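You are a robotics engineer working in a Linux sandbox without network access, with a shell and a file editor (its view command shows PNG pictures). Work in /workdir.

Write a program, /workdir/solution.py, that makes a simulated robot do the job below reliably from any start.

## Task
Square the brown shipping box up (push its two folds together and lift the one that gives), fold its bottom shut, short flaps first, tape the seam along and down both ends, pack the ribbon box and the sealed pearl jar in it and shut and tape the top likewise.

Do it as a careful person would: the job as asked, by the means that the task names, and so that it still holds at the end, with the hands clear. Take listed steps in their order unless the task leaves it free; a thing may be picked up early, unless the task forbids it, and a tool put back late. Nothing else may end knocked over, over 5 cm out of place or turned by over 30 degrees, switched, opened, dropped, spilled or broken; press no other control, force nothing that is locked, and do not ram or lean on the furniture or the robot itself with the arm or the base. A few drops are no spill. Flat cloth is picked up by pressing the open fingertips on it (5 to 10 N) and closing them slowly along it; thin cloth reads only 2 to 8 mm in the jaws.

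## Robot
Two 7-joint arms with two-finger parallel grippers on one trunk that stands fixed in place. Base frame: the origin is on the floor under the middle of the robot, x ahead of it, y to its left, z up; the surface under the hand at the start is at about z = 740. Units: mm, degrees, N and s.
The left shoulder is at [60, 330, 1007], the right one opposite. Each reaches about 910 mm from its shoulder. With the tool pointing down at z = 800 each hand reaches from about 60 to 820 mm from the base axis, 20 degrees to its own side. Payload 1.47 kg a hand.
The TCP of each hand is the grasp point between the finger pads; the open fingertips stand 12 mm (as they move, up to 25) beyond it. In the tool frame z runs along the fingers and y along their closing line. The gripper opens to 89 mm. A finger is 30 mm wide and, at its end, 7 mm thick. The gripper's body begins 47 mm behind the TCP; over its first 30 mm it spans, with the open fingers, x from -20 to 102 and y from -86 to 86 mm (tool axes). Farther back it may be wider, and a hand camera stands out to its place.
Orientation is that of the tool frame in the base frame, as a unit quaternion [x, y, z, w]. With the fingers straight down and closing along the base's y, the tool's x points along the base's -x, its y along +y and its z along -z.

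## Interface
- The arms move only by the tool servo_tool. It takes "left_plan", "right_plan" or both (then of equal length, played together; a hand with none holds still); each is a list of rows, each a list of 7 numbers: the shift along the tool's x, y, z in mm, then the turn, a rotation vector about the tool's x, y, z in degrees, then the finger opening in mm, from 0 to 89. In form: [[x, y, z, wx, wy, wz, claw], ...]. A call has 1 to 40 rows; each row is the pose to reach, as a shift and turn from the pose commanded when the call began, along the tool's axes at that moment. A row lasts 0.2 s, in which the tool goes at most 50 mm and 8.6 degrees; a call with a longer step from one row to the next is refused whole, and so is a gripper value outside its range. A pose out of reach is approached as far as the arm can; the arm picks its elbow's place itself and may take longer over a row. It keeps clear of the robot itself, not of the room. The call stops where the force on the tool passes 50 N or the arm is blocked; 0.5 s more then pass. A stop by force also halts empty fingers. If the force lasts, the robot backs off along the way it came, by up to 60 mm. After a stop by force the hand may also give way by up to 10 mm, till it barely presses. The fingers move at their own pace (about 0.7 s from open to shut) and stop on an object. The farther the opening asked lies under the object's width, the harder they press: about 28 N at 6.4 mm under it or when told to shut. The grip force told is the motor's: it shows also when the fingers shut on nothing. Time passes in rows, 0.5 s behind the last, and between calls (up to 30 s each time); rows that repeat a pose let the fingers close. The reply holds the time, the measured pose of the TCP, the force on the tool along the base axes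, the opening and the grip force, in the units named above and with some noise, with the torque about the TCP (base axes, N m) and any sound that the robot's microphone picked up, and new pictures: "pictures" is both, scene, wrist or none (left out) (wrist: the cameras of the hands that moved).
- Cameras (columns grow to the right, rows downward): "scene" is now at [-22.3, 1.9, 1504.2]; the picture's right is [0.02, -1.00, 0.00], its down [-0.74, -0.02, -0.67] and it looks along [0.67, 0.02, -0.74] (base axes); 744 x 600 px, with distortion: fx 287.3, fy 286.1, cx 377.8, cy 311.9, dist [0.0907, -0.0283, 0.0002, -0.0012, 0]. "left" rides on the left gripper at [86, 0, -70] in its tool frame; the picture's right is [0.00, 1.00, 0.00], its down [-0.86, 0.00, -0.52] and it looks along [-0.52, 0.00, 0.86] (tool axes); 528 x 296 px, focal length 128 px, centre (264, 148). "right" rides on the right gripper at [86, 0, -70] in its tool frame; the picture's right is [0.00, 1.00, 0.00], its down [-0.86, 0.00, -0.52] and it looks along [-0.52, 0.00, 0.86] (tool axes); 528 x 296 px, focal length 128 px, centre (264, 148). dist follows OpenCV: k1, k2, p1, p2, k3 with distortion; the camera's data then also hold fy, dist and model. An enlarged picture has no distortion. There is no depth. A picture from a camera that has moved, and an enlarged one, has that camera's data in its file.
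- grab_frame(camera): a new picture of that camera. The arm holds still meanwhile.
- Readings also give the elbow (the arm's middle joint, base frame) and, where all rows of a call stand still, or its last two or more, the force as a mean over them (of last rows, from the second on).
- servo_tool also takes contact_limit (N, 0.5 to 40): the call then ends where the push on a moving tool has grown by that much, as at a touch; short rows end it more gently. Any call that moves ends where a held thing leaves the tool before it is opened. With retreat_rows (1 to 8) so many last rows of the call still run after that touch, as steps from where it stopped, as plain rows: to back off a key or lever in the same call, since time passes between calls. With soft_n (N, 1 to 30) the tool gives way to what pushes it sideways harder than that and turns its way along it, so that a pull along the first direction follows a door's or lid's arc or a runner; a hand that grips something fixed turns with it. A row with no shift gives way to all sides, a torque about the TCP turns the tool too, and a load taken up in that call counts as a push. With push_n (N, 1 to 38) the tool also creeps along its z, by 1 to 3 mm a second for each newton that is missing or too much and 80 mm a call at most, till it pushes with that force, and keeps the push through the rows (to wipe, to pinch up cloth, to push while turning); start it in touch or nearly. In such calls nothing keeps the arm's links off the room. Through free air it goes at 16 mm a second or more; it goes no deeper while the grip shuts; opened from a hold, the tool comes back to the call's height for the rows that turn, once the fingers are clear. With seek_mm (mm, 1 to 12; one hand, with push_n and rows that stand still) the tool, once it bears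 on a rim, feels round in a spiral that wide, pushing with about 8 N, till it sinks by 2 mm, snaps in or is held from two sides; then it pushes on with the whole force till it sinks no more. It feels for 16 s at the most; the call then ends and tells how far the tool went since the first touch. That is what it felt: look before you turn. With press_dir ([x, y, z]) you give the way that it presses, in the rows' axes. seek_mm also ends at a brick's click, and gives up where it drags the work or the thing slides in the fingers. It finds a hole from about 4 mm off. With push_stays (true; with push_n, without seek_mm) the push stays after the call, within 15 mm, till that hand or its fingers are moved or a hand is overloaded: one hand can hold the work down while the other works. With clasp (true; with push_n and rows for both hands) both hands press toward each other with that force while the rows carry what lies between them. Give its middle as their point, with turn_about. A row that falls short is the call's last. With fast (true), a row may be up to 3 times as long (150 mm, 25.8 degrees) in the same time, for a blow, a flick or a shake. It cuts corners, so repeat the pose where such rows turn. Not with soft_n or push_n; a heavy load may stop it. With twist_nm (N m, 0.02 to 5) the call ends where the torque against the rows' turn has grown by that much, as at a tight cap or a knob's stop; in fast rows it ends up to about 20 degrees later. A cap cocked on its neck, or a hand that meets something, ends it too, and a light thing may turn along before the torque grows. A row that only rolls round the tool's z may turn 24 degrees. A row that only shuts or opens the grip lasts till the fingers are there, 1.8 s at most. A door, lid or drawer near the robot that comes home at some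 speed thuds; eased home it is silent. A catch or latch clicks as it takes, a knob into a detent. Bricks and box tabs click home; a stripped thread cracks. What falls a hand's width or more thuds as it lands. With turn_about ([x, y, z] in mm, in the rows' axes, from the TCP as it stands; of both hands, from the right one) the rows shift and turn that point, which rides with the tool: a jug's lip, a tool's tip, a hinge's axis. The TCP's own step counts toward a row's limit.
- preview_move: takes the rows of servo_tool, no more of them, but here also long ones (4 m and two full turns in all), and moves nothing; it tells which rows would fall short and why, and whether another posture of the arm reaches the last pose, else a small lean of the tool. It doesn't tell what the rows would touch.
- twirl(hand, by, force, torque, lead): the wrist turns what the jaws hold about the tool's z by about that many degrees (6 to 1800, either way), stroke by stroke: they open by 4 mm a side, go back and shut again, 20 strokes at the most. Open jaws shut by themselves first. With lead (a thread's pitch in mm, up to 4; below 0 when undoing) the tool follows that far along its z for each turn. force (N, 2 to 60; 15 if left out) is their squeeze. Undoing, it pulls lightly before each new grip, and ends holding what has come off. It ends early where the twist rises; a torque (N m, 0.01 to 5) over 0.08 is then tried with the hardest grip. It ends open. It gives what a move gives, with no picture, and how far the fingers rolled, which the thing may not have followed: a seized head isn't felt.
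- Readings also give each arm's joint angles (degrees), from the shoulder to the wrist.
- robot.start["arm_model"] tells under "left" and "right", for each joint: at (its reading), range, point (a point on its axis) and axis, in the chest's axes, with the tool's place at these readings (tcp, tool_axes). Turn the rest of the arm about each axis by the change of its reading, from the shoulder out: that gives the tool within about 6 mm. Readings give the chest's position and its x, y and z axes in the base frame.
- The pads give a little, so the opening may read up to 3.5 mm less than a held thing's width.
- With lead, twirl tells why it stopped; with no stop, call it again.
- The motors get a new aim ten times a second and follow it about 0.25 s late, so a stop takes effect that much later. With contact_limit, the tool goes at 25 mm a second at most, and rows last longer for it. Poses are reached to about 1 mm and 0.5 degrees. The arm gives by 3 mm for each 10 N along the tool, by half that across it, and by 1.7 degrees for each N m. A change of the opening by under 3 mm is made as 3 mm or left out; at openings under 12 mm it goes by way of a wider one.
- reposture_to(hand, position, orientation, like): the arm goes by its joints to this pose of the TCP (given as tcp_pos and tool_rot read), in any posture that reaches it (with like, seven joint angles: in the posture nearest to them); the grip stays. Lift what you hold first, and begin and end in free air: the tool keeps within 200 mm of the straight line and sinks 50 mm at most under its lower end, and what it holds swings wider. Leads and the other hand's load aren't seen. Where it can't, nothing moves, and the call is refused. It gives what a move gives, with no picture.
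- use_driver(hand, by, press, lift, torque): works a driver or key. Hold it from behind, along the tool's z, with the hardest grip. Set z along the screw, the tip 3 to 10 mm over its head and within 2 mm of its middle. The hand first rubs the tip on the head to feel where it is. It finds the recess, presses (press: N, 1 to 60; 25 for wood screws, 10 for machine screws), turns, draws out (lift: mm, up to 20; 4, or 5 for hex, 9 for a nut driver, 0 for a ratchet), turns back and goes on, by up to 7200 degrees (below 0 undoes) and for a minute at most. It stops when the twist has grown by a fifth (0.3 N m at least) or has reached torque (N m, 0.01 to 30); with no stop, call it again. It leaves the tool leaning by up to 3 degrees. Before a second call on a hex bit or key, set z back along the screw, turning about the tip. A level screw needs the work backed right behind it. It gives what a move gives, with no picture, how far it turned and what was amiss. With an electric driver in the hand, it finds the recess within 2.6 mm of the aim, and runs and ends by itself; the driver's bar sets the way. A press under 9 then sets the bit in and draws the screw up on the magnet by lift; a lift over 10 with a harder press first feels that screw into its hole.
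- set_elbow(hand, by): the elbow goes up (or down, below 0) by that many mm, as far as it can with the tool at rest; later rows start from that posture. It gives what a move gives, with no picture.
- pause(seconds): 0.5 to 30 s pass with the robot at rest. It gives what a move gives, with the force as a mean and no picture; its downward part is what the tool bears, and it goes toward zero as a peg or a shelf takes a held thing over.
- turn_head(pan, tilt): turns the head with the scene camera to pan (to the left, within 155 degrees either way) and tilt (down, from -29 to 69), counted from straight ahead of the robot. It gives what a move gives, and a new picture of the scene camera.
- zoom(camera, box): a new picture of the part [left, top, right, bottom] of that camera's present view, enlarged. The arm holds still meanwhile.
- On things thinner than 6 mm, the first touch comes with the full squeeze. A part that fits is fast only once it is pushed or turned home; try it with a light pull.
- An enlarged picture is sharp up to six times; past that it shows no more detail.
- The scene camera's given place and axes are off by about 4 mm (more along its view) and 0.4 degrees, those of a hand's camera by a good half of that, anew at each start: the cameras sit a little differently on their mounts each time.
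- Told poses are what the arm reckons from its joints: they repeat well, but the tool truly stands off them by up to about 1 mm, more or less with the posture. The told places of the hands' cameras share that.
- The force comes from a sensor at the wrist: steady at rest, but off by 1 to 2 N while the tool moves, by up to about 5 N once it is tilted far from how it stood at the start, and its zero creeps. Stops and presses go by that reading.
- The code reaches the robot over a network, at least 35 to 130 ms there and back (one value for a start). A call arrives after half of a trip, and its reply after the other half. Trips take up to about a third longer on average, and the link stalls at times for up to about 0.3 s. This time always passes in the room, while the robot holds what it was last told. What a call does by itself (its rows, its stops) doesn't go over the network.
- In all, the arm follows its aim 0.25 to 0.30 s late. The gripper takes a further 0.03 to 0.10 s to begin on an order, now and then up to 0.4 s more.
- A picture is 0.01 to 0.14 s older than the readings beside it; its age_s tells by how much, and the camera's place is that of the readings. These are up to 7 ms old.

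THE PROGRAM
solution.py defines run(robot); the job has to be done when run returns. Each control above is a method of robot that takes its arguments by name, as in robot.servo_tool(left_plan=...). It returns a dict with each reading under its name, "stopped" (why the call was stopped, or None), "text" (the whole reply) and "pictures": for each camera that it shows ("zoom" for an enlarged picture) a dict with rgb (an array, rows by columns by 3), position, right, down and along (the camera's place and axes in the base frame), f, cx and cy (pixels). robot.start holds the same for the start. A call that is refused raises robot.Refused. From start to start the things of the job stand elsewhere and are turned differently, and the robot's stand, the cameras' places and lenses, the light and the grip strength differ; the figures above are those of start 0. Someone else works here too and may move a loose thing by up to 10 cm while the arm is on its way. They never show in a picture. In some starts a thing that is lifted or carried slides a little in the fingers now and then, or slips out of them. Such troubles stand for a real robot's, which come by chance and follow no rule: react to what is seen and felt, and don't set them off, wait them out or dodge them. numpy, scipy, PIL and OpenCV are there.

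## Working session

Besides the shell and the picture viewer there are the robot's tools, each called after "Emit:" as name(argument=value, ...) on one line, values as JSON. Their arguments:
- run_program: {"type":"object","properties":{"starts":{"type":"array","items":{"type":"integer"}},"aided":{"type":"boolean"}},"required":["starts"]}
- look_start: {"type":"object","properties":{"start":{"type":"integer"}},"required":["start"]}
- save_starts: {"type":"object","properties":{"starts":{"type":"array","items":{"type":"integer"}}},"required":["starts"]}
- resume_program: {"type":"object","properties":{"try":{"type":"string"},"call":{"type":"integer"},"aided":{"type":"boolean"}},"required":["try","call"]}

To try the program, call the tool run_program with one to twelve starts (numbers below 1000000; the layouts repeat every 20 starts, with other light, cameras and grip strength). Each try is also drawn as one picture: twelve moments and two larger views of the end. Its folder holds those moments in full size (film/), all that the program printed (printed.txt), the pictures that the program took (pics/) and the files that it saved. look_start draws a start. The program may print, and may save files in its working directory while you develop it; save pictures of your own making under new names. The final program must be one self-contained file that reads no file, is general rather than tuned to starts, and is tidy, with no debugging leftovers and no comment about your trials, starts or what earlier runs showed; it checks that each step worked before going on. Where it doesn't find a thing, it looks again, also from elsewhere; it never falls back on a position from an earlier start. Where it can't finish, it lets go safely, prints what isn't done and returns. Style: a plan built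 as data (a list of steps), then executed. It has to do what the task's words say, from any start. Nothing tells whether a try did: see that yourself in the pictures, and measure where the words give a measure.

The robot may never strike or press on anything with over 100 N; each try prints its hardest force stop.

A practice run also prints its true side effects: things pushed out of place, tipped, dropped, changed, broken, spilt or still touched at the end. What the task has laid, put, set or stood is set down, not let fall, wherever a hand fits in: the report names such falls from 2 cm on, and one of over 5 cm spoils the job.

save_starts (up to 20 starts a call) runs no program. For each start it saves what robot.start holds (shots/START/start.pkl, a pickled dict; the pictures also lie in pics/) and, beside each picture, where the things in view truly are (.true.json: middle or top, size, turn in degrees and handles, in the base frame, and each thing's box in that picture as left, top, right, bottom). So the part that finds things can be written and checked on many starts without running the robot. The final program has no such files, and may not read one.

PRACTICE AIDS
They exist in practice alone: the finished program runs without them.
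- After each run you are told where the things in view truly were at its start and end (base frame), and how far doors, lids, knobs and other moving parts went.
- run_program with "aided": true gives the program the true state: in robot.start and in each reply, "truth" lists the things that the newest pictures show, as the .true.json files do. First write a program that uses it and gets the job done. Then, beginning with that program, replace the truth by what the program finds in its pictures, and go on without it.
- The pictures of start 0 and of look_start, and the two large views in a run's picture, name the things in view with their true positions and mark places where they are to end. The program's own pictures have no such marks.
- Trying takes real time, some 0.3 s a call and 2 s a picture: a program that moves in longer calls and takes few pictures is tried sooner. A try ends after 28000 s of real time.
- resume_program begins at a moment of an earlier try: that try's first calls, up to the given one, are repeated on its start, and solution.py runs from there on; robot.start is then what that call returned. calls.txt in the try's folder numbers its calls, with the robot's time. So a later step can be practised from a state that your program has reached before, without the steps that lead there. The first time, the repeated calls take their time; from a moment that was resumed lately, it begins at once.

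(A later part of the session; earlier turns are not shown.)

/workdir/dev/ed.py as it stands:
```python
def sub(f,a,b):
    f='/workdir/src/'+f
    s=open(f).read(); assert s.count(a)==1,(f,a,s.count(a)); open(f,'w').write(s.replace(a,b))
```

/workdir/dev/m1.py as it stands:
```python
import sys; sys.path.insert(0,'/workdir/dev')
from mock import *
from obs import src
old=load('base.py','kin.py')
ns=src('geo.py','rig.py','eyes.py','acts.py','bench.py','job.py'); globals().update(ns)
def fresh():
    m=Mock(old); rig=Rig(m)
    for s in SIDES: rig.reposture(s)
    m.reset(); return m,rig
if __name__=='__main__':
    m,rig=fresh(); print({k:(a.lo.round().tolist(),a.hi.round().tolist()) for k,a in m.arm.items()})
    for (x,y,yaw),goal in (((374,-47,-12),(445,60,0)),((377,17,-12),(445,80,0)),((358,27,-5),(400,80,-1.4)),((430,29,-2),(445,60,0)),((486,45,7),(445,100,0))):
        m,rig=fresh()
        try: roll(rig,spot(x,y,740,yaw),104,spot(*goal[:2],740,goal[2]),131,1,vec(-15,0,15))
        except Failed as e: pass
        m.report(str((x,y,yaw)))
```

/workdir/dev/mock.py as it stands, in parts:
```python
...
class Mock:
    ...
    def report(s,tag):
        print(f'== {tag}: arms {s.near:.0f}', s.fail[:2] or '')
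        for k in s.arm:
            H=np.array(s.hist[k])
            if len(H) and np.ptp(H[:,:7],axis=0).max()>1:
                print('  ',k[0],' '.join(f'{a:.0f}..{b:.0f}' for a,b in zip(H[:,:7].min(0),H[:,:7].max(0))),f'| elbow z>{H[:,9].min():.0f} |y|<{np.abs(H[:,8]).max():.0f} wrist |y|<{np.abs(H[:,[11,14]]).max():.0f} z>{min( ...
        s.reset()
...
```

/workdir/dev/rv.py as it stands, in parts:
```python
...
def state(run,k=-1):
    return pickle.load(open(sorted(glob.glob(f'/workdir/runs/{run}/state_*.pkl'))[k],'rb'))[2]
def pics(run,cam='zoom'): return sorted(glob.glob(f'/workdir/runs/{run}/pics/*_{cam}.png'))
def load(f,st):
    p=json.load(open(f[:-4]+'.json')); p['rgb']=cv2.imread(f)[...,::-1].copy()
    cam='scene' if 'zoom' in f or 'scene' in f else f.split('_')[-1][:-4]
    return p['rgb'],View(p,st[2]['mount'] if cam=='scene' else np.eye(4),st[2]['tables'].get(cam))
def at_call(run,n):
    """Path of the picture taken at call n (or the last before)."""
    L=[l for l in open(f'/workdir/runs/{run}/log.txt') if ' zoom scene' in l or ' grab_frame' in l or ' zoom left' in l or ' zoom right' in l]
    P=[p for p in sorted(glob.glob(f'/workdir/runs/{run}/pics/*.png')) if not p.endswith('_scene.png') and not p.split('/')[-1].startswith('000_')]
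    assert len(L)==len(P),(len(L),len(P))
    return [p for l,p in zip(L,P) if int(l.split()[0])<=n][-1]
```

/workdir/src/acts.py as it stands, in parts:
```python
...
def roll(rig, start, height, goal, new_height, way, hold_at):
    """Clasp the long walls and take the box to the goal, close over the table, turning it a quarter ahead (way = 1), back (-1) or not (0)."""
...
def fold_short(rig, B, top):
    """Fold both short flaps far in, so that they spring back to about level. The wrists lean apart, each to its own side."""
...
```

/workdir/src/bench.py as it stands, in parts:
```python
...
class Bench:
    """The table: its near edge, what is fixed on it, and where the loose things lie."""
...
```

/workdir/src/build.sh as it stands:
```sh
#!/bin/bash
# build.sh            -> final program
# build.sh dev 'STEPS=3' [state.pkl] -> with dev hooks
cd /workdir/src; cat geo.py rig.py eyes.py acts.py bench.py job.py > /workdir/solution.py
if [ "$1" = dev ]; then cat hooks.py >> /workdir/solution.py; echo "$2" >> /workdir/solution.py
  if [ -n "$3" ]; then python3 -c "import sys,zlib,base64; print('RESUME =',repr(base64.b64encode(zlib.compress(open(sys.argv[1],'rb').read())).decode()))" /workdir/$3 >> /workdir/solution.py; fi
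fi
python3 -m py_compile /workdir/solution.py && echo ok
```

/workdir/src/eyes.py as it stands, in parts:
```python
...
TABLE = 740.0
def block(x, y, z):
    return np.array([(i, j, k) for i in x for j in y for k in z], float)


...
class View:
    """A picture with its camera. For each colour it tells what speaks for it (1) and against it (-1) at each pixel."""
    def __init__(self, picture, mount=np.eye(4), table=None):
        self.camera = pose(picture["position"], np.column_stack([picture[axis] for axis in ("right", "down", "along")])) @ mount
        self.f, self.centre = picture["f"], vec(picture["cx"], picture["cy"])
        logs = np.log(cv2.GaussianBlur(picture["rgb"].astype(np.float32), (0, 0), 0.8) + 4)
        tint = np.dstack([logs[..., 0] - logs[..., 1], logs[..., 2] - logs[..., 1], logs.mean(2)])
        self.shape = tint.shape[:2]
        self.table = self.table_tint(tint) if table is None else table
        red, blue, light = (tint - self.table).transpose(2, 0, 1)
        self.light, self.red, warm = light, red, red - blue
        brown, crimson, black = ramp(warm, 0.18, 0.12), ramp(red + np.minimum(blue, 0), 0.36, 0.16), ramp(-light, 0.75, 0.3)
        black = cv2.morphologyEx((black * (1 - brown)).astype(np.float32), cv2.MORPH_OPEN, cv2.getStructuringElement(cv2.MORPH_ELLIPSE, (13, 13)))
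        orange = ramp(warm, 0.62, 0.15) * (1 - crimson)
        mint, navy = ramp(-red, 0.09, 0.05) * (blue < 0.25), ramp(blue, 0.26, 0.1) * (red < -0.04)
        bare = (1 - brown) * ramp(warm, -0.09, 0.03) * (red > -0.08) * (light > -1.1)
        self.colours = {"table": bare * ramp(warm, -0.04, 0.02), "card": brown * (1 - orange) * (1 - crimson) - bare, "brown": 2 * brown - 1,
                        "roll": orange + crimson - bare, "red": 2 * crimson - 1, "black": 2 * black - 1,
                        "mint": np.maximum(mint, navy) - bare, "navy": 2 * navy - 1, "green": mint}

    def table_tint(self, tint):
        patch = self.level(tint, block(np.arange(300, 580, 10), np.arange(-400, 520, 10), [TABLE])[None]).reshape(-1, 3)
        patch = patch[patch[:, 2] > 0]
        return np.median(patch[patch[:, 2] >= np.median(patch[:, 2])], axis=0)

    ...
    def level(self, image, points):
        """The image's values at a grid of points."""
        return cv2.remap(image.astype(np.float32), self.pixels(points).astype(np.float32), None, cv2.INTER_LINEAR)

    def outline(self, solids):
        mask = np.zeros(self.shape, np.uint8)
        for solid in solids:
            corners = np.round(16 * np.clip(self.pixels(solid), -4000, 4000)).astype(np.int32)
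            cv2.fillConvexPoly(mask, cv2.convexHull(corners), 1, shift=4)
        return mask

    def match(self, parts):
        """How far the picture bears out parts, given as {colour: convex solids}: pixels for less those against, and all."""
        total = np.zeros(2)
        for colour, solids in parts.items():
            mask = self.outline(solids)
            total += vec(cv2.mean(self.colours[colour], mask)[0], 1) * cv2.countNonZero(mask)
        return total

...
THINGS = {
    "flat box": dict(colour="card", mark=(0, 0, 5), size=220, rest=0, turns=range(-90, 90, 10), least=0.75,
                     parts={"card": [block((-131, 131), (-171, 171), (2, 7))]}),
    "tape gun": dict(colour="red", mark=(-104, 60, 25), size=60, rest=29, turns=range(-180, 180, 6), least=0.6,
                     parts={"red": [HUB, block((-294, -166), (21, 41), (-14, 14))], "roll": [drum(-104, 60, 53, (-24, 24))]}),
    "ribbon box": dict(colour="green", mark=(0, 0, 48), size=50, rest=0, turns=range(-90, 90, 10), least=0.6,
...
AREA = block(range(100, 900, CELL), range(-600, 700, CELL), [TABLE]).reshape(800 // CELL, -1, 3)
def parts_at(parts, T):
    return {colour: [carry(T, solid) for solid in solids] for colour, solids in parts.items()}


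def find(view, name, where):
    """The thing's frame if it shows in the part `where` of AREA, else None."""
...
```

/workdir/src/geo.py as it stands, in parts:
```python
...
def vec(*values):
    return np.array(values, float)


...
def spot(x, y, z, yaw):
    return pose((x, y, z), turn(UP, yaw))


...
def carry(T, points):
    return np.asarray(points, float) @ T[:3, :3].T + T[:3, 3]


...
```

View /workdir/pics/t.png

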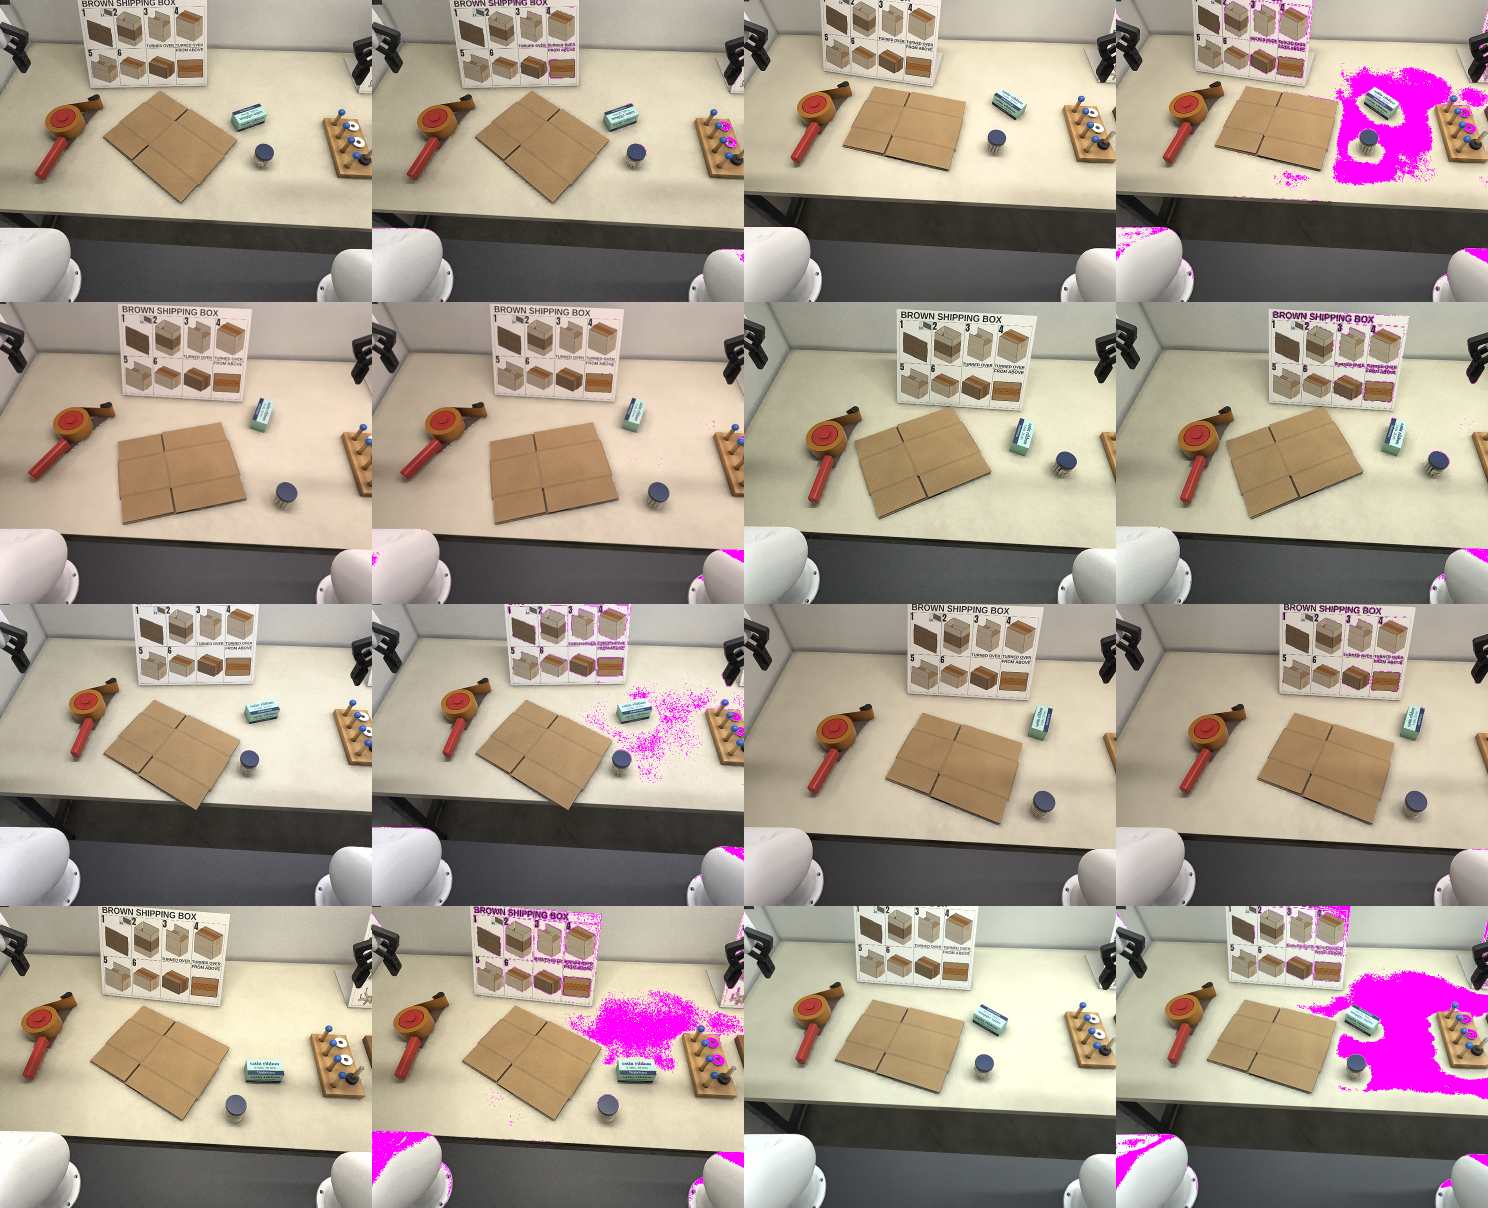

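```bash
cd /workdir && cat > /tmp/e.py <<'EOF'
from ed import sub
sub('eyes.py', '''        logs = np.log(cv2.GaussianBlur(picture["rgb"].astype(np.float32), (0, 0), 0.8) + 4)
        tint = np.dstack([logs[..., 0] - logs[..., 1], logs[..., 2] - logs[..., 1], logs.mean(2)])
        self.shape = tint.shape[:2]
        self.table = self.table_tint(tint) if table is None else table
''', '''        rgb = cv2.GaussianBlur(picture["rgb"].astype(np.float32), (0, 0), 0.8)
        logs, burnt = np.log(rgb + 4), (rgb[..., :2].max(2) > 248) & (rgb[..., :2].min(2) > 228)
        tint = np.dstack([logs[..., 0] - logs[..., 1], logs[..., 2] - logs[..., 1], logs.mean(2)])
        self.shape = tint.shape[:2]
        self.table = self.table_tint(tint, burnt) if table is None else table
        tint[burnt, :2] = self.table[:2]        # only the table is pale enough to be overexposed
''')
sub('eyes.py', '''    def table_tint(self, tint):
        patch = self.level(tint, block(np.arange(300, 580, 10), np.arange(-400, 520, 10), [TABLE])[None]).reshape(-1, 3)
        patch = patch[patch[:, 2] > 0]
''', '''    def table_tint(self, tint, burnt):
        points = block(np.arange(300, 580, 10), np.arange(-400, 520, 10), [TABLE])[None]
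        patch = self.level(tint, points)[self.level(~burnt, points) > 0.99]
''')
EOF
dev/py /tmp/e.py
cat > /tmp/t.py <<'EOF'
from rv import *
import os
out=[]
def brighten(im,g):
    x=(im/255.)**2.2*g
    return (np.clip(x,0,1)**(1/2.2)*255+.5).astype(np.uint8)
for run in sorted(os.listdir('runs')):
    if not run[:3] in ('047','048','049'): continue
    P=pics(run)
    if len(P)<4: continue
    st=state(run,1)
    f=at_call(run,12)
    res=[]
    for g in (1,1.25):
        p0=json.load(open(P[0][:-4]+'.json')); p0['rgb']=brighten(cv2.imread(P[0])[...,::-1],g)
        tab=View(p0).table
        p=json.load(open(f[:-4]+'.json')); p['rgb']=brighten(cv2.imread(f)[...,::-1],g)
        v=View(p,st[2]['mount'],tab)
        th={n:find(v,n,AREA[...,0]>200) for n in THINGS}
        if any(t is None for t in th.values()): res.append([n for n,t in th.items() if t is None]); continue
        b=Bench(v,th)
        if g==1: th0=th
        core=(AREA[...,0]>b.edge+20)&(AREA[...,0]<b.foot-10)&(AREA[...,1]>-350)&(AREA[...,1]<520)
        res.append((float(b.edge),float(b.foot),int((b.fixed&core).sum()),[round(float(np.linalg.norm((th[n]-th0[n])[:2,3])),1) for n in th]))
        if run in('049_start18','049_start19','047_start5','048_start9'):
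            out.append(cv2.resize(np.hstack([cv2.resize(p['rgb'],(260,200)),cv2.resize(np.dstack([b.fixed[::-1,::-1]*255]*3).astype(np.uint8),(260,200))]),None,fx=1.4,fy=1.4))
    print(run,res)
cv2.imwrite('pics/t.png',np.vstack([np.hstack(out[i:i+2]) for i in range(0,len(out),2)])[...,::-1])
EOF
time dev/py /tmp/t.py
```

```text
047_start1 [(230.0, 585.0, 0, [0.0, 0.0, 0.0, 0.0]), (230.0, 585.0, 0, [0.6, 0.0, 0.2, 0.1])]
047_start11 [(230.0, 685.0, 0, [0.0, 0.0, 0.0, 0.0]), (230.0, 685.0, 0, [0.8, 0.6, 0.7, 0.0])]
047_start12 [(230.0, 685.0, 0, [0.0, 0.0, 0.0, 0.0]), (230.0, 685.0, 0, [0.0, 0.1, 0.2, 1.4])]
047_start2 [(280.0, 725.0, 0, [0.0, 0.0, 0.0, 0.0]), (280.0, 725.0, 0, [0.3, 0.0, 0.0, 0.8])]
047_start3 [(280.0, 700.0, 0, [0.0, 0.0, 0.0, 0.0]), (280.0, 700.0, 0, [0.2, 0.0, 0.6, 0.0])]
047_start5 [(280.0, 700.0, 0, [0.0, 0.0, 0.0, 0.0]), ['ribbon box']]
047_start6 [(230.0, 695.0, 0, [0.0, 0.0, 0.0, 0.0]), (230.0, 695.0, 0, [0.1, 0.0, 1.1, 0.0])]
047_start8 [(330.0, 800.0, 0, [0.0, 0.0, 0.0, 0.0]), (330.0, 800.0, 0, [0.1, 0.0, 0.5, 0.2])]
048_start1 [(230.0, 585.0, 0, [0.0, 0.0, 0.0, 0.0]), (230.0, 585.0, 0, [0.0, 0.0, 0.5, 0.1])]
048_start10 [(280.0, 670.0, 81, [0.0, 0.0, 0.0, 0.0]), (280.0, 670.0, 81, [0.0, 0.4, 0.0, 0.7])]
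048_start12 [(230.0, 685.0, 0, [0.0, 0.0, 0.0, 0.0]), (230.0, 685.0, 0, [0.6, 0.2, 0.7, 0.0])]
048_start13 [(280.0, 655.0, 0, [0.0, 0.0, 0.0, 0.0]), (280.0, 655.0, 0, [0.0, 0.9, 0.5, 0.4])]
048_start14 [(190.0, 645.0, 0, [0.0, 0.0, 0.0, 0.0]), ['ribbon box']]
048_start15 [(190.0, 605.0, 0, [0.0, 0.0, 0.0, 0.0]), ['ribbon box']]
048_start6 [(230.0, 695.0, 0, [0.0, 0.0, 0.0, 0.0]), (230.0, 695.0, 0, [0.1, 0.0, 0.1, 0.0])]
048_start7 [(230.0, 690.0, 0, [0.0, 0.0, 0.0, 0.0]), (230.0, 690.0, 0, [0.0, 0.5, 0.0, 0.0])]
048_start8 [(330.0, 800.0, 0, [0.0, 0.0, 0.0, 0.0]), (330.0, 800.0, 0, [0.4, 0.6, 0.2, 0.0])]
048_start9 [(280.0, 705.0, 0, [0.0, 0.0, 0.0, 0.0]), ['ribbon box']]
049_start16 [(230.0, 580.0, 0, [0.0, 0.0, 0.0, 0.0]), (230.0, 580.0, 0, [0.1, 0.0, 0.3, 0.0])]
049_start17 [(190.0, 655.0, 0, [0.0, 0.0, 0.0, 0.0]), (190.0, 655.0, 0, [0.2, 0.0, 0.0, 0.2])]
049_start18 [(190.0, 630.0, 41, [0.0, 0.0, 0.0, 0.0]), ['ribbon box']]
049_start19 [(280.0, 720.0, 0, [0.0, 0.0, 0.0, 0.0]), ['ribbon box']]
049_start21 [(230.0, 585.0, 0, [0.0, 0.0, 0.0, 0.0]), (230.0, 585.0, 0, [0.5, 0.0, 1.4, 0.0])]
049_start22 [(280.0, 730.0, 0, [0.0, 0.0, 0.0, 0.0]), (280.0, 730.0, 0, [0.2, 0.6, 0.8, 0.1])]
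049_start23 [(280.0, 700.0, 0, [0.0, 0.0, 0.0, 0.0]), (280.0, 700.0, 0, [0.0, 0.6, 0.0, 0.0])]
049_start25 [(280.0, 700.0, 0, [0.0, 0.0, 0.0, 0.0]), ['ribbon box']]
049_start31 [(230.0, 685.0, 0, [0.0, 0.0, 0.0, 0.0]), (230.0, 685.0, 0, [0.5, 0.2, 0.1, 0.2])]
049_start35 [(190.0, 605.0, 0, [0.0, 0.0, 0.0, 0.0]), (190.0, 605.0, 0, [0.1, 0.0, 0.0, 0.0])]
real	0m26.741s
user	0m26.371s
sys	0m0.202s
```

View /workdir/pics/t.png

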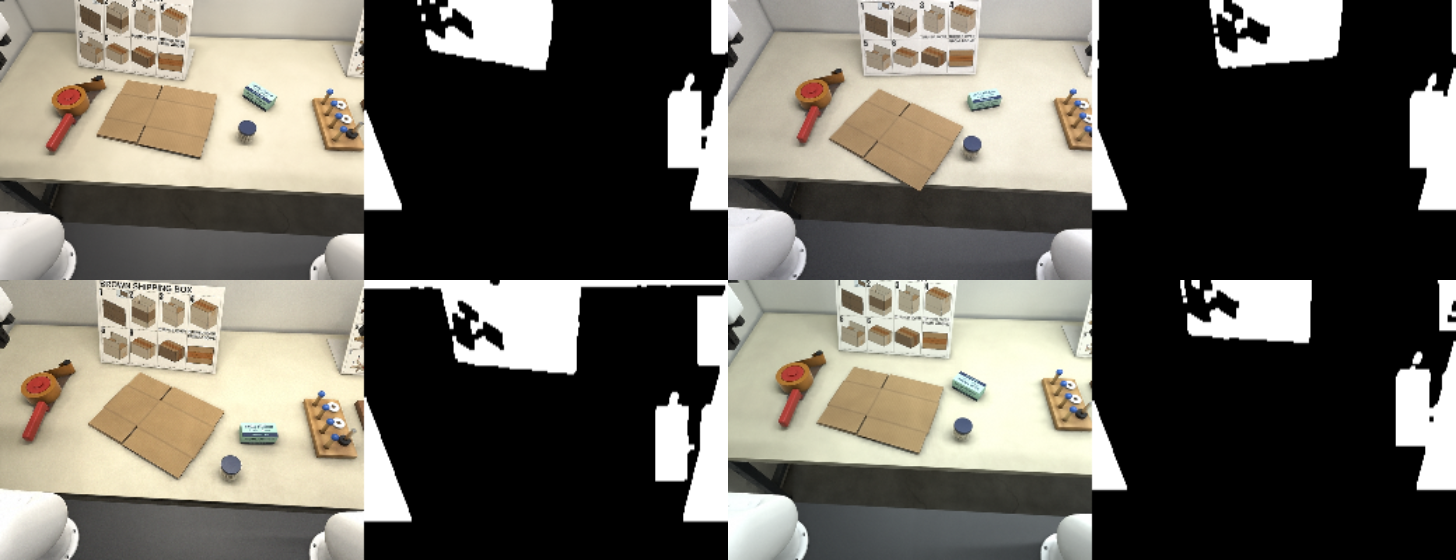

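```bash
cd /workdir && cat > /tmp/t.py <<'EOF'
from rv import *
import os
for run in ['047_start5','048_start14','048_start15','048_start9','049_start18','049_start19','049_start25','047_start1']:
    st=state(run,1); f=at_call(run,12); im,v=load(f,st)
    W=find(v,'ribbon box',AREA[...,0]>200)
    m=v.outline([carry(W,block((-45,45),(-20,20),[48]))])>0
    px=im[m].astype(int); g=px[px[:,1]>np.percentile(px[:,1],50)]
    print(run, np.percentile(g,[10,50,90],axis=0).round().tolist(), v.table.round(2))
EOF
dev/py /tmp/t.py
```

```text
047_start5 [[225.0, 253.0, 242.0], [230.0, 255.0, 250.0], [247.0, 255.0, 255.0]] [ 0.05 -0.12  5.45]
048_start14 [[203.0, 226.0, 218.0], [210.0, 235.0, 226.0], [216.0, 238.0, 232.0]] [ 0.09 -0.12  5.34]
048_start15 [[204.0, 248.0, 233.0], [211.0, 254.0, 240.0], [234.0, 255.0, 255.0]] [ 0.02 -0.15  5.33]
048_start9 [[215.0, 249.0, 248.0], [221.0, 255.0, 255.0], [233.0, 255.0, 255.0]] [ 0.03 -0.08  5.42]
049_start18 [[210.0, 250.0, 233.0], [222.0, 255.0, 245.0], [237.0, 255.0, 255.0]] [ 0.05 -0.16  5.38]
049_start19 [[218.0, 254.0, 254.0], [223.0, 255.0, 255.0], [233.0, 255.0, 255.0]] [-0.   -0.11  5.48]
049_start25 [[211.0, 235.0, 219.0], [217.0, 241.0, 226.0], [227.0, 247.0, 240.0]] [ 0.05 -0.17  5.38]
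047_start1 [[190.0, 233.0, 237.0], [194.0, 237.0, 242.0], [210.0, 248.0, 255.0]] [-0.01 -0.06  5.33]
```

```bash
cd /workdir && cat > /tmp/e.py <<'EOF'
from ed import sub
sub('eyes.py', '''        logs, burnt = np.log(rgb + 4), (rgb[..., :2].max(2) > 248) & (rgb[..., :2].min(2) > 228)
''', '''        logs, burnt = np.log(rgb + 4), (rgb[..., :2].max(2) > 248) & (rgb[..., 1] > 228)
''')
sub('eyes.py', '''        tint[burnt, :2] = self.table[:2]        # only the table is pale enough to be overexposed
''', '''        tint[burnt & (rgb[..., 0] > rgb[..., 2] + 3), :2] = self.table[:2]      # overexposed: the table if warm, mint if cool
        tint[burnt & (rgb[..., 0] < rgb[..., 2] - 3), 0] -= 0.07
''')
EOF
dev/py /tmp/e.py
cat > /tmp/t.py <<'EOF'
from rv import *
import os
def brighten(im,g):
    x=(im/255.)**2.2*g
    return (np.clip(x,0,1)**(1/2.2)*255+.5).astype(np.uint8)
for run in sorted(os.listdir('runs')):
    if not run[:3] in ('047','048','049'): continue
    P=pics(run)
    if len(P)<4: continue
    st=state(run,1)
    f=at_call(run,12)
    res=[]
    for g in (1,.6,1.2,1.4):
        p0=json.load(open(P[0][:-4]+'.json')); p0['rgb']=brighten(cv2.imread(P[0])[...,::-1],g)
        tab=View(p0).table
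        p=json.load(open(f[:-4]+'.json')); p['rgb']=brighten(cv2.imread(f)[...,::-1],g)
        v=View(p,st[2]['mount'],tab)
        th={n:find(v,n,AREA[...,0]>200) for n in THINGS}
        if any(t is None for t in th.values()): res.append([n for n,t in th.items() if t is None]); continue
        b=Bench(v,th)
        if g==1: th0=th
        core=(AREA[...,0]>b.edge+20)&(AREA[...,0]<b.foot-10)&(AREA[...,1]>-350)&(AREA[...,1]<520)
        a,n=v.match(parts_at(THINGS['ribbon box']['parts'],th['ribbon box']))
        res.append((int(b.edge),int(b.foot),int((b.fixed&core).sum()),round(max(float(np.linalg.norm((th[n]-th0[n])[:2,3])) for n in th),1),round(float(a/n),2)))
    print(run,*res)
EOF
time dev/py /tmp/t.py
```

```text
047_start1 (230, 585, 0, 0.0, 0.93) (230, 585, 0, 0.4, 0.93) (230, 585, 0, 0.2, 0.93) (230, 585, 215, 0.7, 0.91)
047_start11 (230, 685, 0, 0.0, 0.87) (230, 685, 0, 0.8, 0.87) (230, 685, 0, 0.9, 0.88) (230, 685, 0, 1.6, 0.87)
047_start12 (230, 685, 0, 0.0, 0.85) (230, 685, 0, 0.2, 0.85) (230, 685, 0, 0.3, 0.85) (230, 685, 0, 1.5, 0.85)
047_start2 (280, 725, 0, 0.0, 0.89) (280, 725, 0, 0.3, 0.89) (280, 725, 0, 0.1, 0.89) (280, 725, 0, 0.8, 0.82)
047_start3 (280, 700, 0, 0.0, 0.91) (280, 700, 0, 1.7, 0.91) (280, 700, 0, 0.2, 0.91) (280, 700, 0, 0.5, 0.91)
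047_start5 (280, 700, 0, 0.0, 0.85) (280, 700, 0, 0.6, 0.85) (280, 700, 0, 0.8, 0.8) (280, 485, 300, 0.8, 0.75)
047_start6 (230, 695, 0, 0.0, 0.88) (230, 695, 0, 0.5, 0.88) (230, 695, 0, 0.6, 0.89) (230, 695, 0, 1.1, 0.88)
047_start8 (330, 800, 0, 0.0, 0.88) (330, 800, 0, 0.0, 0.88) (330, 800, 0, 0.2, 0.88) (330, 800, 0, 0.1, 0.88)
048_start1 (230, 585, 0, 0.0, 0.92) (230, 590, 0, 0.4, 0.93) (230, 585, 0, 0.3, 0.93) (230, 585, 179, 0.7, 0.91)
048_start10 (280, 670, 81, 0.0, 0.89) (280, 670, 81, 0.7, 0.89) (280, 670, 81, 0.3, 0.89) (280, 670, 81, 0.7, 0.9)
048_start12 (230, 685, 0, 0.0, 0.84) (230, 685, 0, 1.3, 0.84) (230, 685, 0, 0.8, 0.84) (230, 685, 0, 0.6, 0.85)
048_start13 (280, 655, 0, 0.0, 0.9) (280, 655, 0, 0.9, 0.9) (280, 655, 0, 1.1, 0.9) (280, 655, 0, 0.9, 0.91)
048_start14 (190, 645, 0, 0.0, 0.89) (190, 645, 0, 0.6, 0.89) (190, 645, 0, 1.7, 0.9) (190, 645, 0, 1.0, 0.88)
048_start15 (190, 605, 0, 0.0, 0.92) (190, 605, 0, 0.4, 0.92) (190, 605, 0, 0.4, 0.9) (190, 605, 0, 0.8, 0.84)
048_start6 (230, 695, 0, 0.0, 0.89) (230, 695, 0, 0.5, 0.89) (230, 695, 0, 0.2, 0.89) (230, 695, 0, 0.3, 0.89)
048_start7 (230, 690, 0, 0.0, 0.86) (230, 690, 0, 1.7, 0.86) (230, 690, 0, 1.3, 0.86) (230, 690, 0, 1.3, 0.79)
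048_start8 (330, 800, 0, 0.0, 0.88) (330, 800, 0, 0.8, 0.88) (330, 800, 0, 0.9, 0.88) (330, 800, 0, 0.6, 0.88)
048_start9 (280, 705, 0, 0.0, 0.85) (280, 705, 0, 1.1, 0.84) (280, 705, 0, 0.9, 0.84) (280, 525, 1156, 1.7, 0.75)
049_start16 (230, 580, 0, 0.0, 0.88) (230, 580, 0, 0.2, 0.88) (230, 580, 0, 0.1, 0.88) (230, 580, 0, 1.2, 0.88)
049_start17 (190, 655, 0, 0.0, 0.9) (190, 655, 0, 0.2, 0.9) (190, 655, 0, 0.2, 0.91) (190, 655, 0, 0.4, 0.89)
049_start18 (190, 630, 41, 0.0, 0.9) (190, 485, 43, 0.4, 0.91) (190, 630, 97, 1.8, 0.88) ['flat box']
049_start19 (280, 720, 0, 0.0, 0.89) (280, 720, 110, 0.3, 0.89) (280, 720, 1526, 0.9, 0.84) (280, 485, 1482, 1.2, 0.68)
049_start21 (230, 585, 0, 0.0, 0.9) (230, 585, 0, 0.7, 0.89) (230, 585, 0, 1.0, 0.89) (230, 585, 0, 1.0, 0.89)
049_start22 (280, 730, 0, 0.0, 0.9) (280, 730, 0, 0.5, 0.9) (280, 730, 0, 0.5, 0.9) (280, 730, 0, 1.0, 0.87)
049_start23 (280, 700, 0, 0.0, 0.87) (280, 700, 0, 1.0, 0.87) (280, 700, 0, 1.1, 0.86) (280, 700, 0, 1.2, 0.85)
049_start25 (280, 700, 0, 0.0, 0.85) (280, 700, 0, 1.7, 0.85) (280, 700, 0, 2.2, 0.8) (280, 700, 0, 2.2, 0.79)
049_start31 (230, 685, 0, 0.0, 0.88) (230, 685, 0, 1.0, 0.87) (230, 685, 0, 1.0, 0.88) (230, 685, 0, 1.0, 0.88)
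049_start35 (190, 605, 0, 0.0, 0.93) (190, 605, 0, 0.4, 0.93) (190, 605, 0, 0.2, 0.93) (190, 605, 0, 0.2, 0.93)
real	0m54.182s
user	0m53.171s
sys	0m0.287s
```

```bash
cd /workdir && cat > /tmp/e.py <<'EOF'
from ed import sub
sub('eyes.py', '''        tint[burnt & (rgb[..., 0] > rgb[..., 2] + 3), :2] = self.table[:2]      # overexposed: the table if warm, mint if cool
        tint[burnt & (rgb[..., 0] < rgb[..., 2] - 3), 0] -= 0.07
''', '''        cool = rgb[..., 2] > rgb[..., 0] + 3        # what is overexposed is mint if it is cool, else the table
        tint[burnt & cool, 0] -= 0.07
        tint[burnt & ~cool, :2] = self.table[:2]
''')
EOF
dev/py /tmp/e.py; dev/py /tmp/t.py | grep -E "start(1|5|9|18|19) "
cat > /tmp/m.py <<'EOF'
from m1 import *
m,rig=fresh()
try: roll(rig,spot(415,81,740,0),104,spot(445,60,740,0),131,1,vec(-15,0,15))
except Failed as e: print(e)
m.report('roll')
m,rig=fresh()
try: fold_short(rig,spot(365,120,740,-10),128)
except Failed as e: print(e)
m.report('fold')
EOF
dev/py /tmp/m.py; src/build.sh dev 'STEPS=99;TRIES=4;VERBOSE=False'
```

```text
047_start1 (230, 585, 0, 0.0, 0.93) (230, 585, 0, 0.4, 0.93) (230, 585, 0, 0.2, 0.93) (230, 585, 0, 0.7, 0.91)
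047_start5 (280, 700, 0, 0.0, 0.83) (280, 700, 0, 0.6, 0.85) (280, 700, 0, 3.3, 0.77) ['ribbon box']
048_start1 (230, 585, 0, 0.0, 0.92) (230, 590, 0, 0.4, 0.93) (230, 585, 0, 0.3, 0.93) (230, 585, 0, 0.7, 0.91)
048_start9 (280, 705, 0, 0.0, 0.85) (280, 705, 0, 1.1, 0.84) (280, 705, 0, 0.8, 0.82) ['ribbon box']
049_start18 (190, 630, 41, 0.0, 0.89) (190, 485, 43, 0.4, 0.91) (190, 630, 97, 1.6, 0.87) ['flat box']
049_start19 (280, 720, 0, 0.0, 0.89) (280, 720, 110, 0.3, 0.89) (280, 720, 0, 0.9, 0.84) ['ribbon box']
the box was not felt between the hands
== roll: arms 307 
   l -2..75 -46..-25 -82..-9 121..164 1..92 41..87 -118..-11 | elbow z>1240 |y|<464 wrist |y|<421 z>917 x 238..291
   r 2..69 -45..3 -42..-1 123..161 5..135 24..86 -120..-2 | elbow z>1249 |y|<462 wrist |y|<330 z>917 x 235..294
a flap was not felt
== fold: arms 149 
   l -3..14 -28..19 -7..13 89..132 -3..10 44..92 -9..12 | elbow z>1266 |y|<332 wrist |y|<400 z>995 x 305..510
   r 2..45 -29..15 1..31 107..124 -28..2 36..91 -97..-4 | elbow z>1279 |y|<343 wrist |y|<316 z>995 x 148..336
ok
```

Emit:
run_program(starts=[37,55,38,36,41,32,26,39,20,24,27,29], aided=true)

```text
start 37: the program ran to its end; ended at 824 s after 443 calls; force stops 0; side effects: none; picture: runs/051_start37/film.png
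truly, at the start (base frame, mm): ribbon box middle [548.0, -294.0, 764.0], turned -20.0 degrees; brown shipping box inside top [377.0, 53.0, 813.0], turned -109.0 degrees; sealed pearl jar middle [273.0, -249.0, 771.0], turned -127.0 degrees; brown shipping box left bottom flap middle [352.0, 94.0, 748.0], turned to 0.0 degrees (shut 90.0, open 0.0); brown shipping box left wall middle [439.0, 63.0, 748.0], turned to 2.0 degrees (shut 90.0, open 0.0); brown shipping box front bottom flap middle [338.0, 67.0, 742.0], turned to 0.0 degrees (shut 90.0, open 0.0); brown shipping box left top flap middle [526.0, 32.0, 748.0], turned to 0.0 degrees (shut 90.0, open 0.0); brown shipping box back bottom flap middle [292.0, -65.0, 751.0], turned to 0.0 degrees (shut 90.0, open 0.0); brown shipping box back wall middle [382.0, -97.0, 751.0], turned to 178.0 degrees (shut 90.0, open 0.0); brown shipping box front top flap middle [520.0, 3.0, 742.0], turned to 0.0 degrees (shut 90.0, open 0.0); brown shipping box back top flap middle [473.0, -129.0, 751.0], turned to 0.0 degrees (shut 90.0, open 0.0); yarn peg middle [395.0, -515.0, 789.0], turned 90.0 degrees; yarn peg middle [345.0, -515.0, 789.0], turned 90.0 degrees; yarn peg middle [445.0, -515.0, 789.0], turned 90.0 degrees; yarn peg middle [495.0, -515.0, 789.0], turned 90.0 degrees; red tape gun middle [431.0, 335.0, 769.0], turned -13.0 degrees
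truly, at the end (base frame, mm): brown shipping box middle [443.0, 139.0, 802.0], turned -2.0 degrees; red tape gun middle [430.0, 333.0, 769.0], turned -16.0 degrees; yarn peg middle [395.0, -515.0, 789.0], turned 90.0 degrees; yarn peg middle [345.0, -515.0, 789.0], turned 90.0 degrees; yarn peg middle [445.0, -515.0, 789.0], turned 90.0 degrees; yarn peg middle [495.0, -515.0, 789.0], turned 90.0 degrees; brown shipping box front top flap middle [442.0, 103.0, 863.0], turned to 90.3 degrees (shut 90.0, open 0.0); swift spindle middle [365.0, -567.0, 790.0], turned 90.0 degrees; brown shipping box left top flap middle [378.0, 70.0, 859.0], turned to 90.1 degrees (shut 90.0, open 0.0); bearing ring middle [425.0, -567.0, 768.0], turned 90.0 degrees; peg block middle [420.0, -542.0, 752.0], turned -90.0 degrees; bearing ring middle [485.0, -567.0, 768.0], turned 90.0 degrees
truly, parts that move: brown shipping box left bottom flap turns from 90 (shut) to 0 (open) degrees: 0 at the start, 0 to 167.7 on the way, 89.7 at the end; brown shipping box left wall turns from 90 (shut) to 0 (open) degrees: 2 at the start, 2 to 135 on the way, 87.2 at the end; brown shipping box front bottom flap turns from 90 (shut) to 0 (open) degrees: 0 at the start, 0 to 90.5 on the way, 90 at the end; brown shipping box left top flap turns from 90 (shut) to 0 (open) degrees: 0 at the start, 0 to 164.1 on the way, 90.1 at the end; brown shipping box back bottom flap turns from 90 (shut) to 0 (open) degrees: 0 at the start, 0 to 90.6 on the way, 90 at the end; brown shipping box back wall turns from 90 (shut) to 0 (open) degrees: 178 at the start, 45 to 178 on the way, 92.8 at the end; brown shipping box front top flap turns from 90 (shut) to 0 (open) degrees: 0 at the start, -110.1 to 90.4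 on the way, 90.3 at the end; brown shipping box back top flap turns from 90 (shut) to 0 (open) degrees: 0 at the start, -106 to 90.4 on the way, 90.3 at the end
The box is packed and taped.

start 55: the program ran to its end; ended at 925 s after 541 calls; force stops 0; side effects: none; picture: runs/051_start55/film.png
truly, at the start (base frame, mm): ribbon box middle [486.0, -239.0, 764.0], turned 160.0 degrees; brown shipping box inside top [333.0, 106.0, 813.0], turned -63.0 degrees; sealed pearl jar middle [391.0, -340.0, 771.0], turned -67.0 degrees; brown shipping box back bottom flap middle [358.0, -38.0, 751.0], turned to 0.0 degrees (shut 90.0, open 0.0); brown shipping box back wall middle [444.0, 5.0, 751.0], turned to 178.0 degrees (shut 90.0, open 0.0); brown shipping box left top flap middle [451.0, 199.0, 748.0], turned to 0.0 degrees (shut 90.0, open 0.0); brown shipping box left wall middle [368.0, 157.0, 748.0], turned to 2.0 degrees (shut 90.0, open 0.0); brown shipping box front top flap middle [468.0, 174.0, 742.0], turned to 0.0 degrees (shut 90.0, open 0.0); red tape gun middle [401.0, 340.0, 769.0], turned -3.0 degrees; leaflet middle [707.0, -49.0, 873.0], turned -92.0 degrees; brown shipping box back top flap middle [531.0, 49.0, 751.0], turned to 0.0 degrees (shut 90.0, open 0.0); brown shipping box left bottom flap middle [286.0, 116.0, 748.0], turned to 0.0 degrees (shut 90.0, open 0.0); brown shipping box front bottom flap middle [296.0, 87.0, 742.0], turned to 0.0 degrees (shut 90.0, open 0.0); yarn peg middle [445.0, -515.0, 789.0], turned 90.0 degrees; yarn peg middle [395.0, -515.0, 789.0], turned 90.0 degrees; yarn peg middle [495.0, -515.0, 789.0], turned 90.0 degrees
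truly, at the end (base frame, mm): brown shipping box middle [386.0, 131.0, 802.0], turned -5.0 degrees; ribbon box middle [423.0, 51.0, 771.0], turned -95.0 degrees; sealed pearl jar middle [368.0, 55.0, 777.0], turned -18.0 degrees; red tape gun middle [408.0, 325.0, 769.0], turned -8.0 degrees; brown shipping box front top flap middle [384.0, 110.0, 892.0], turned to 36.7 degrees (shut 90.0, open 0.0); yarn peg middle [395.0, -515.0, 789.0], turned 90.0 degrees; yarn peg middle [345.0, -515.0, 789.0], turned 90.0 degrees; yarn peg middle [445.0, -515.0, 789.0], turned 90.0 degrees; yarn peg middle [495.0, -515.0, 789.0], turned 90.0 degrees; brown shipping box back top flap middle [382.0, 8.0, 892.0], turned to 34.8 degrees (shut 90.0, open 0.0); swift spindle middle [365.0, -567.0, 790.0], turned 90.0 degrees; brown shipping box left top flap middle [317.0, 66.0, 860.0], turned to 89.0 degrees (shut 90.0, open 0.0); bearing ring middle [425.0, -567.0, 768.0], turned 90.0 degrees; peg block middle [420.0, -542.0, 752.0], turned -90.0 degrees; bearing ring middle [485.0, -567.0, 768.0], turned 90.0 degrees; brown shipping box right top flap middle [449.0, 52.0, 859.0], turned to 90.2 degrees (shut 90.0, open 0.0)
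truly, parts that move: brown shipping box back bottom flap turns from 90 (shut) to 0 (open) degrees: 0 at the start, 0 to 90.4 on the way, 90.2 at the end; brown shipping box back wall turns from 90 (shut) to 0 (open) degrees: 178 at the start, 45 to 178 on the way, 92.7 at the end; brown shipping box left top flap turns from 90 (shut) to 0 (open) degrees: 0 at the start, 0 to 163.5 on the way, 89 at the end; brown shipping box left wall turns from 90 (shut) to 0 (open) degrees: 2 at the start, 2 to 135 on the way, 87.3 at the end; brown shipping box front top flap turns from 90 (shut) to 0 (open) degrees: 0 at the start, -107.9 to 87.9 on the way, 36.7 at the end; brown shipping box back top flap turns from 90 (shut) to 0 (open) degrees: 0 at the start, -109.8 to 86.7 on the way, 34.8 at the end; brown shipping box left bottom flap turns from 90 (shut) to 0 (open) degrees: 0 at the start, 0 to 167.7 on the way, 89.9 at the end; brown shipping box front bottom flap turns from 90 (shut) to 0 (open) degrees: 0 at the start, 0 to 90.4 on the way, 90.2 at the end
tape the top: the left hand fell short of its place
tape the top: the left hand fell short of its place
tape the top: the left hand fell short of its place
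tape the top: the left hand fell short of its place
Not done: tape the top

start 38: the program ran to its end; ended at 698 s after 348 calls; force stops 0; side effects: none; picture: runs/051_start38/film.png
truly, at the start (base frame, mm): ribbon box middle [379.0, -177.0, 764.0], turned -88.0 degrees; brown shipping box inside top [415.0, 213.0, 813.0], turned -119.0 degrees; sealed pearl jar middle [261.0, -91.0, 771.0], turned -105.0 degrees; brown shipping box left bottom flap middle [397.0, 258.0, 748.0], turned to 0.0 degrees (shut 90.0, open 0.0); brown shipping box left wall middle [477.0, 213.0, 748.0], turned to 2.0 degrees (shut 90.0, open 0.0); brown shipping box front bottom flap middle [379.0, 234.0, 742.0], turned to 0.0 degrees (shut 90.0, open 0.0); brown shipping box left top flap middle [558.0, 168.0, 748.0], turned to 0.0 degrees (shut 90.0, open 0.0); brown shipping box back wall middle [395.0, 65.0, 751.0], turned to 178.0 degrees (shut 90.0, open 0.0); brown shipping box back top flap middle [479.0, 18.0, 751.0], turned to 0.0 degrees (shut 90.0, open 0.0); brown shipping box front top flap middle [547.0, 140.0, 742.0], turned to 0.0 degrees (shut 90.0, open 0.0); brown shipping box back bottom flap middle [311.0, 111.0, 751.0], turned to 0.0 degrees (shut 90.0, open 0.0); red tape gun middle [474.0, 503.0, 769.0], turned 0.0 degrees; leaflet middle [745.0, 146.0, 873.0], turned -95.0 degrees; yarn peg middle [395.0, -365.0, 789.0], turned 90.0 degrees; yarn peg middle [345.0, -365.0, 789.0], turned 90.0 degrees; yarn peg middle [445.0, -365.0, 789.0], turned 90.0 degrees
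truly, at the end (base frame, mm): brown shipping box middle [409.0, 177.0, 802.0], turned 0.0 degrees; ribbon box middle [456.0, -127.0, 764.0], turned -95.0 degrees; sealed pearl jar middle [261.0, -91.0, 771.0], turned -105.0 degrees; brown shipping box front top flap middle [409.0, 207.0, 882.0], turned to -58.4 degrees (shut 90.0, open 0.0); yarn peg middle [395.0, -365.0, 789.0], turned 90.0 degrees; yarn peg middle [345.0, -365.0, 789.0], turned 90.0 degrees; yarn peg middle [445.0, -365.0, 789.0], turned 90.0 degrees; yarn peg middle [495.0, -365.0, 789.0], turned 90.0 degrees; swift spindle middle [365.0, -417.0, 790.0], turned 90.0 degrees; bearing ring middle [425.0, -417.0, 768.0], turned 90.0 degrees; brown shipping box left top flap middle [310.0, 105.0, 895.0], turned to 0.0 degrees (shut 90.0, open 0.0); peg block middle [420.0, -392.0, 752.0], turned -90.0 degrees; bearing ring middle [485.0, -417.0, 768.0], turned 90.0 degrees; red tape gun middle [475.0, 500.0, 769.0], turned 0.0 degrees; brown shipping box right top flap middle [513.0, 105.0, 895.0], turned to 1.3 degrees (shut 90.0, open 0.0); brown shipping box back top flap middle [414.0, 3.0, 883.0], turned to -56.3 degrees (shut 90.0, open 0.0)
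truly, parts that move: brown shipping box left bottom flap turns from 90 (shut) to 0 (open) degrees: 0 at the start, 0 to 167.7 on the way, 90.6 at the end; brown shipping box left wall turns from 90 (shut) to 0 (open) degrees: 2 at the start, 2 to 135 on the way, 87.2 at the end; brown shipping box front bottom flap turns from 90 (shut) to 0 (open) degrees: 0 at the start, 0 to 90.5 on the way, 90.3 at the end; brown shipping box left top flap turns from 90 (shut) to 0 (open) degrees: 0 at the start, 0 to 0 on the way, 0 at the end; brown shipping box back wall turns from 90 (shut) to 0 (open) degrees: 178 at the start, 45 to 178 on the way, 92.8 at the end; brown shipping box back top flap turns from 90 (shut) to 0 (open) degrees: 0 at the start, -106.5 to 0.2 on the way, -56.3 at the end; brown shipping box front top flap turns from 90 (shut) to 0 (open) degrees: 0 at the start, -110.3 to 3.7 on the way, -58.4 at the end; brown shipping box back bottom flap turns from 90 (shut) to 0 (open) degrees: 0 at the start, 0 to 90.6 on the way, 90.3 at the end
pack the ribbon box: the right hand fell short of its place
pack the ribbon box: the right hand fell short of its place
pack the ribbon box: the right hand fell short of its place
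pack the ribbon box: the right hand fell short of its place
Not done: pack the ribbon box; pack the pearl jar; fold the top's short flaps; fold the top's long flaps; tape the top

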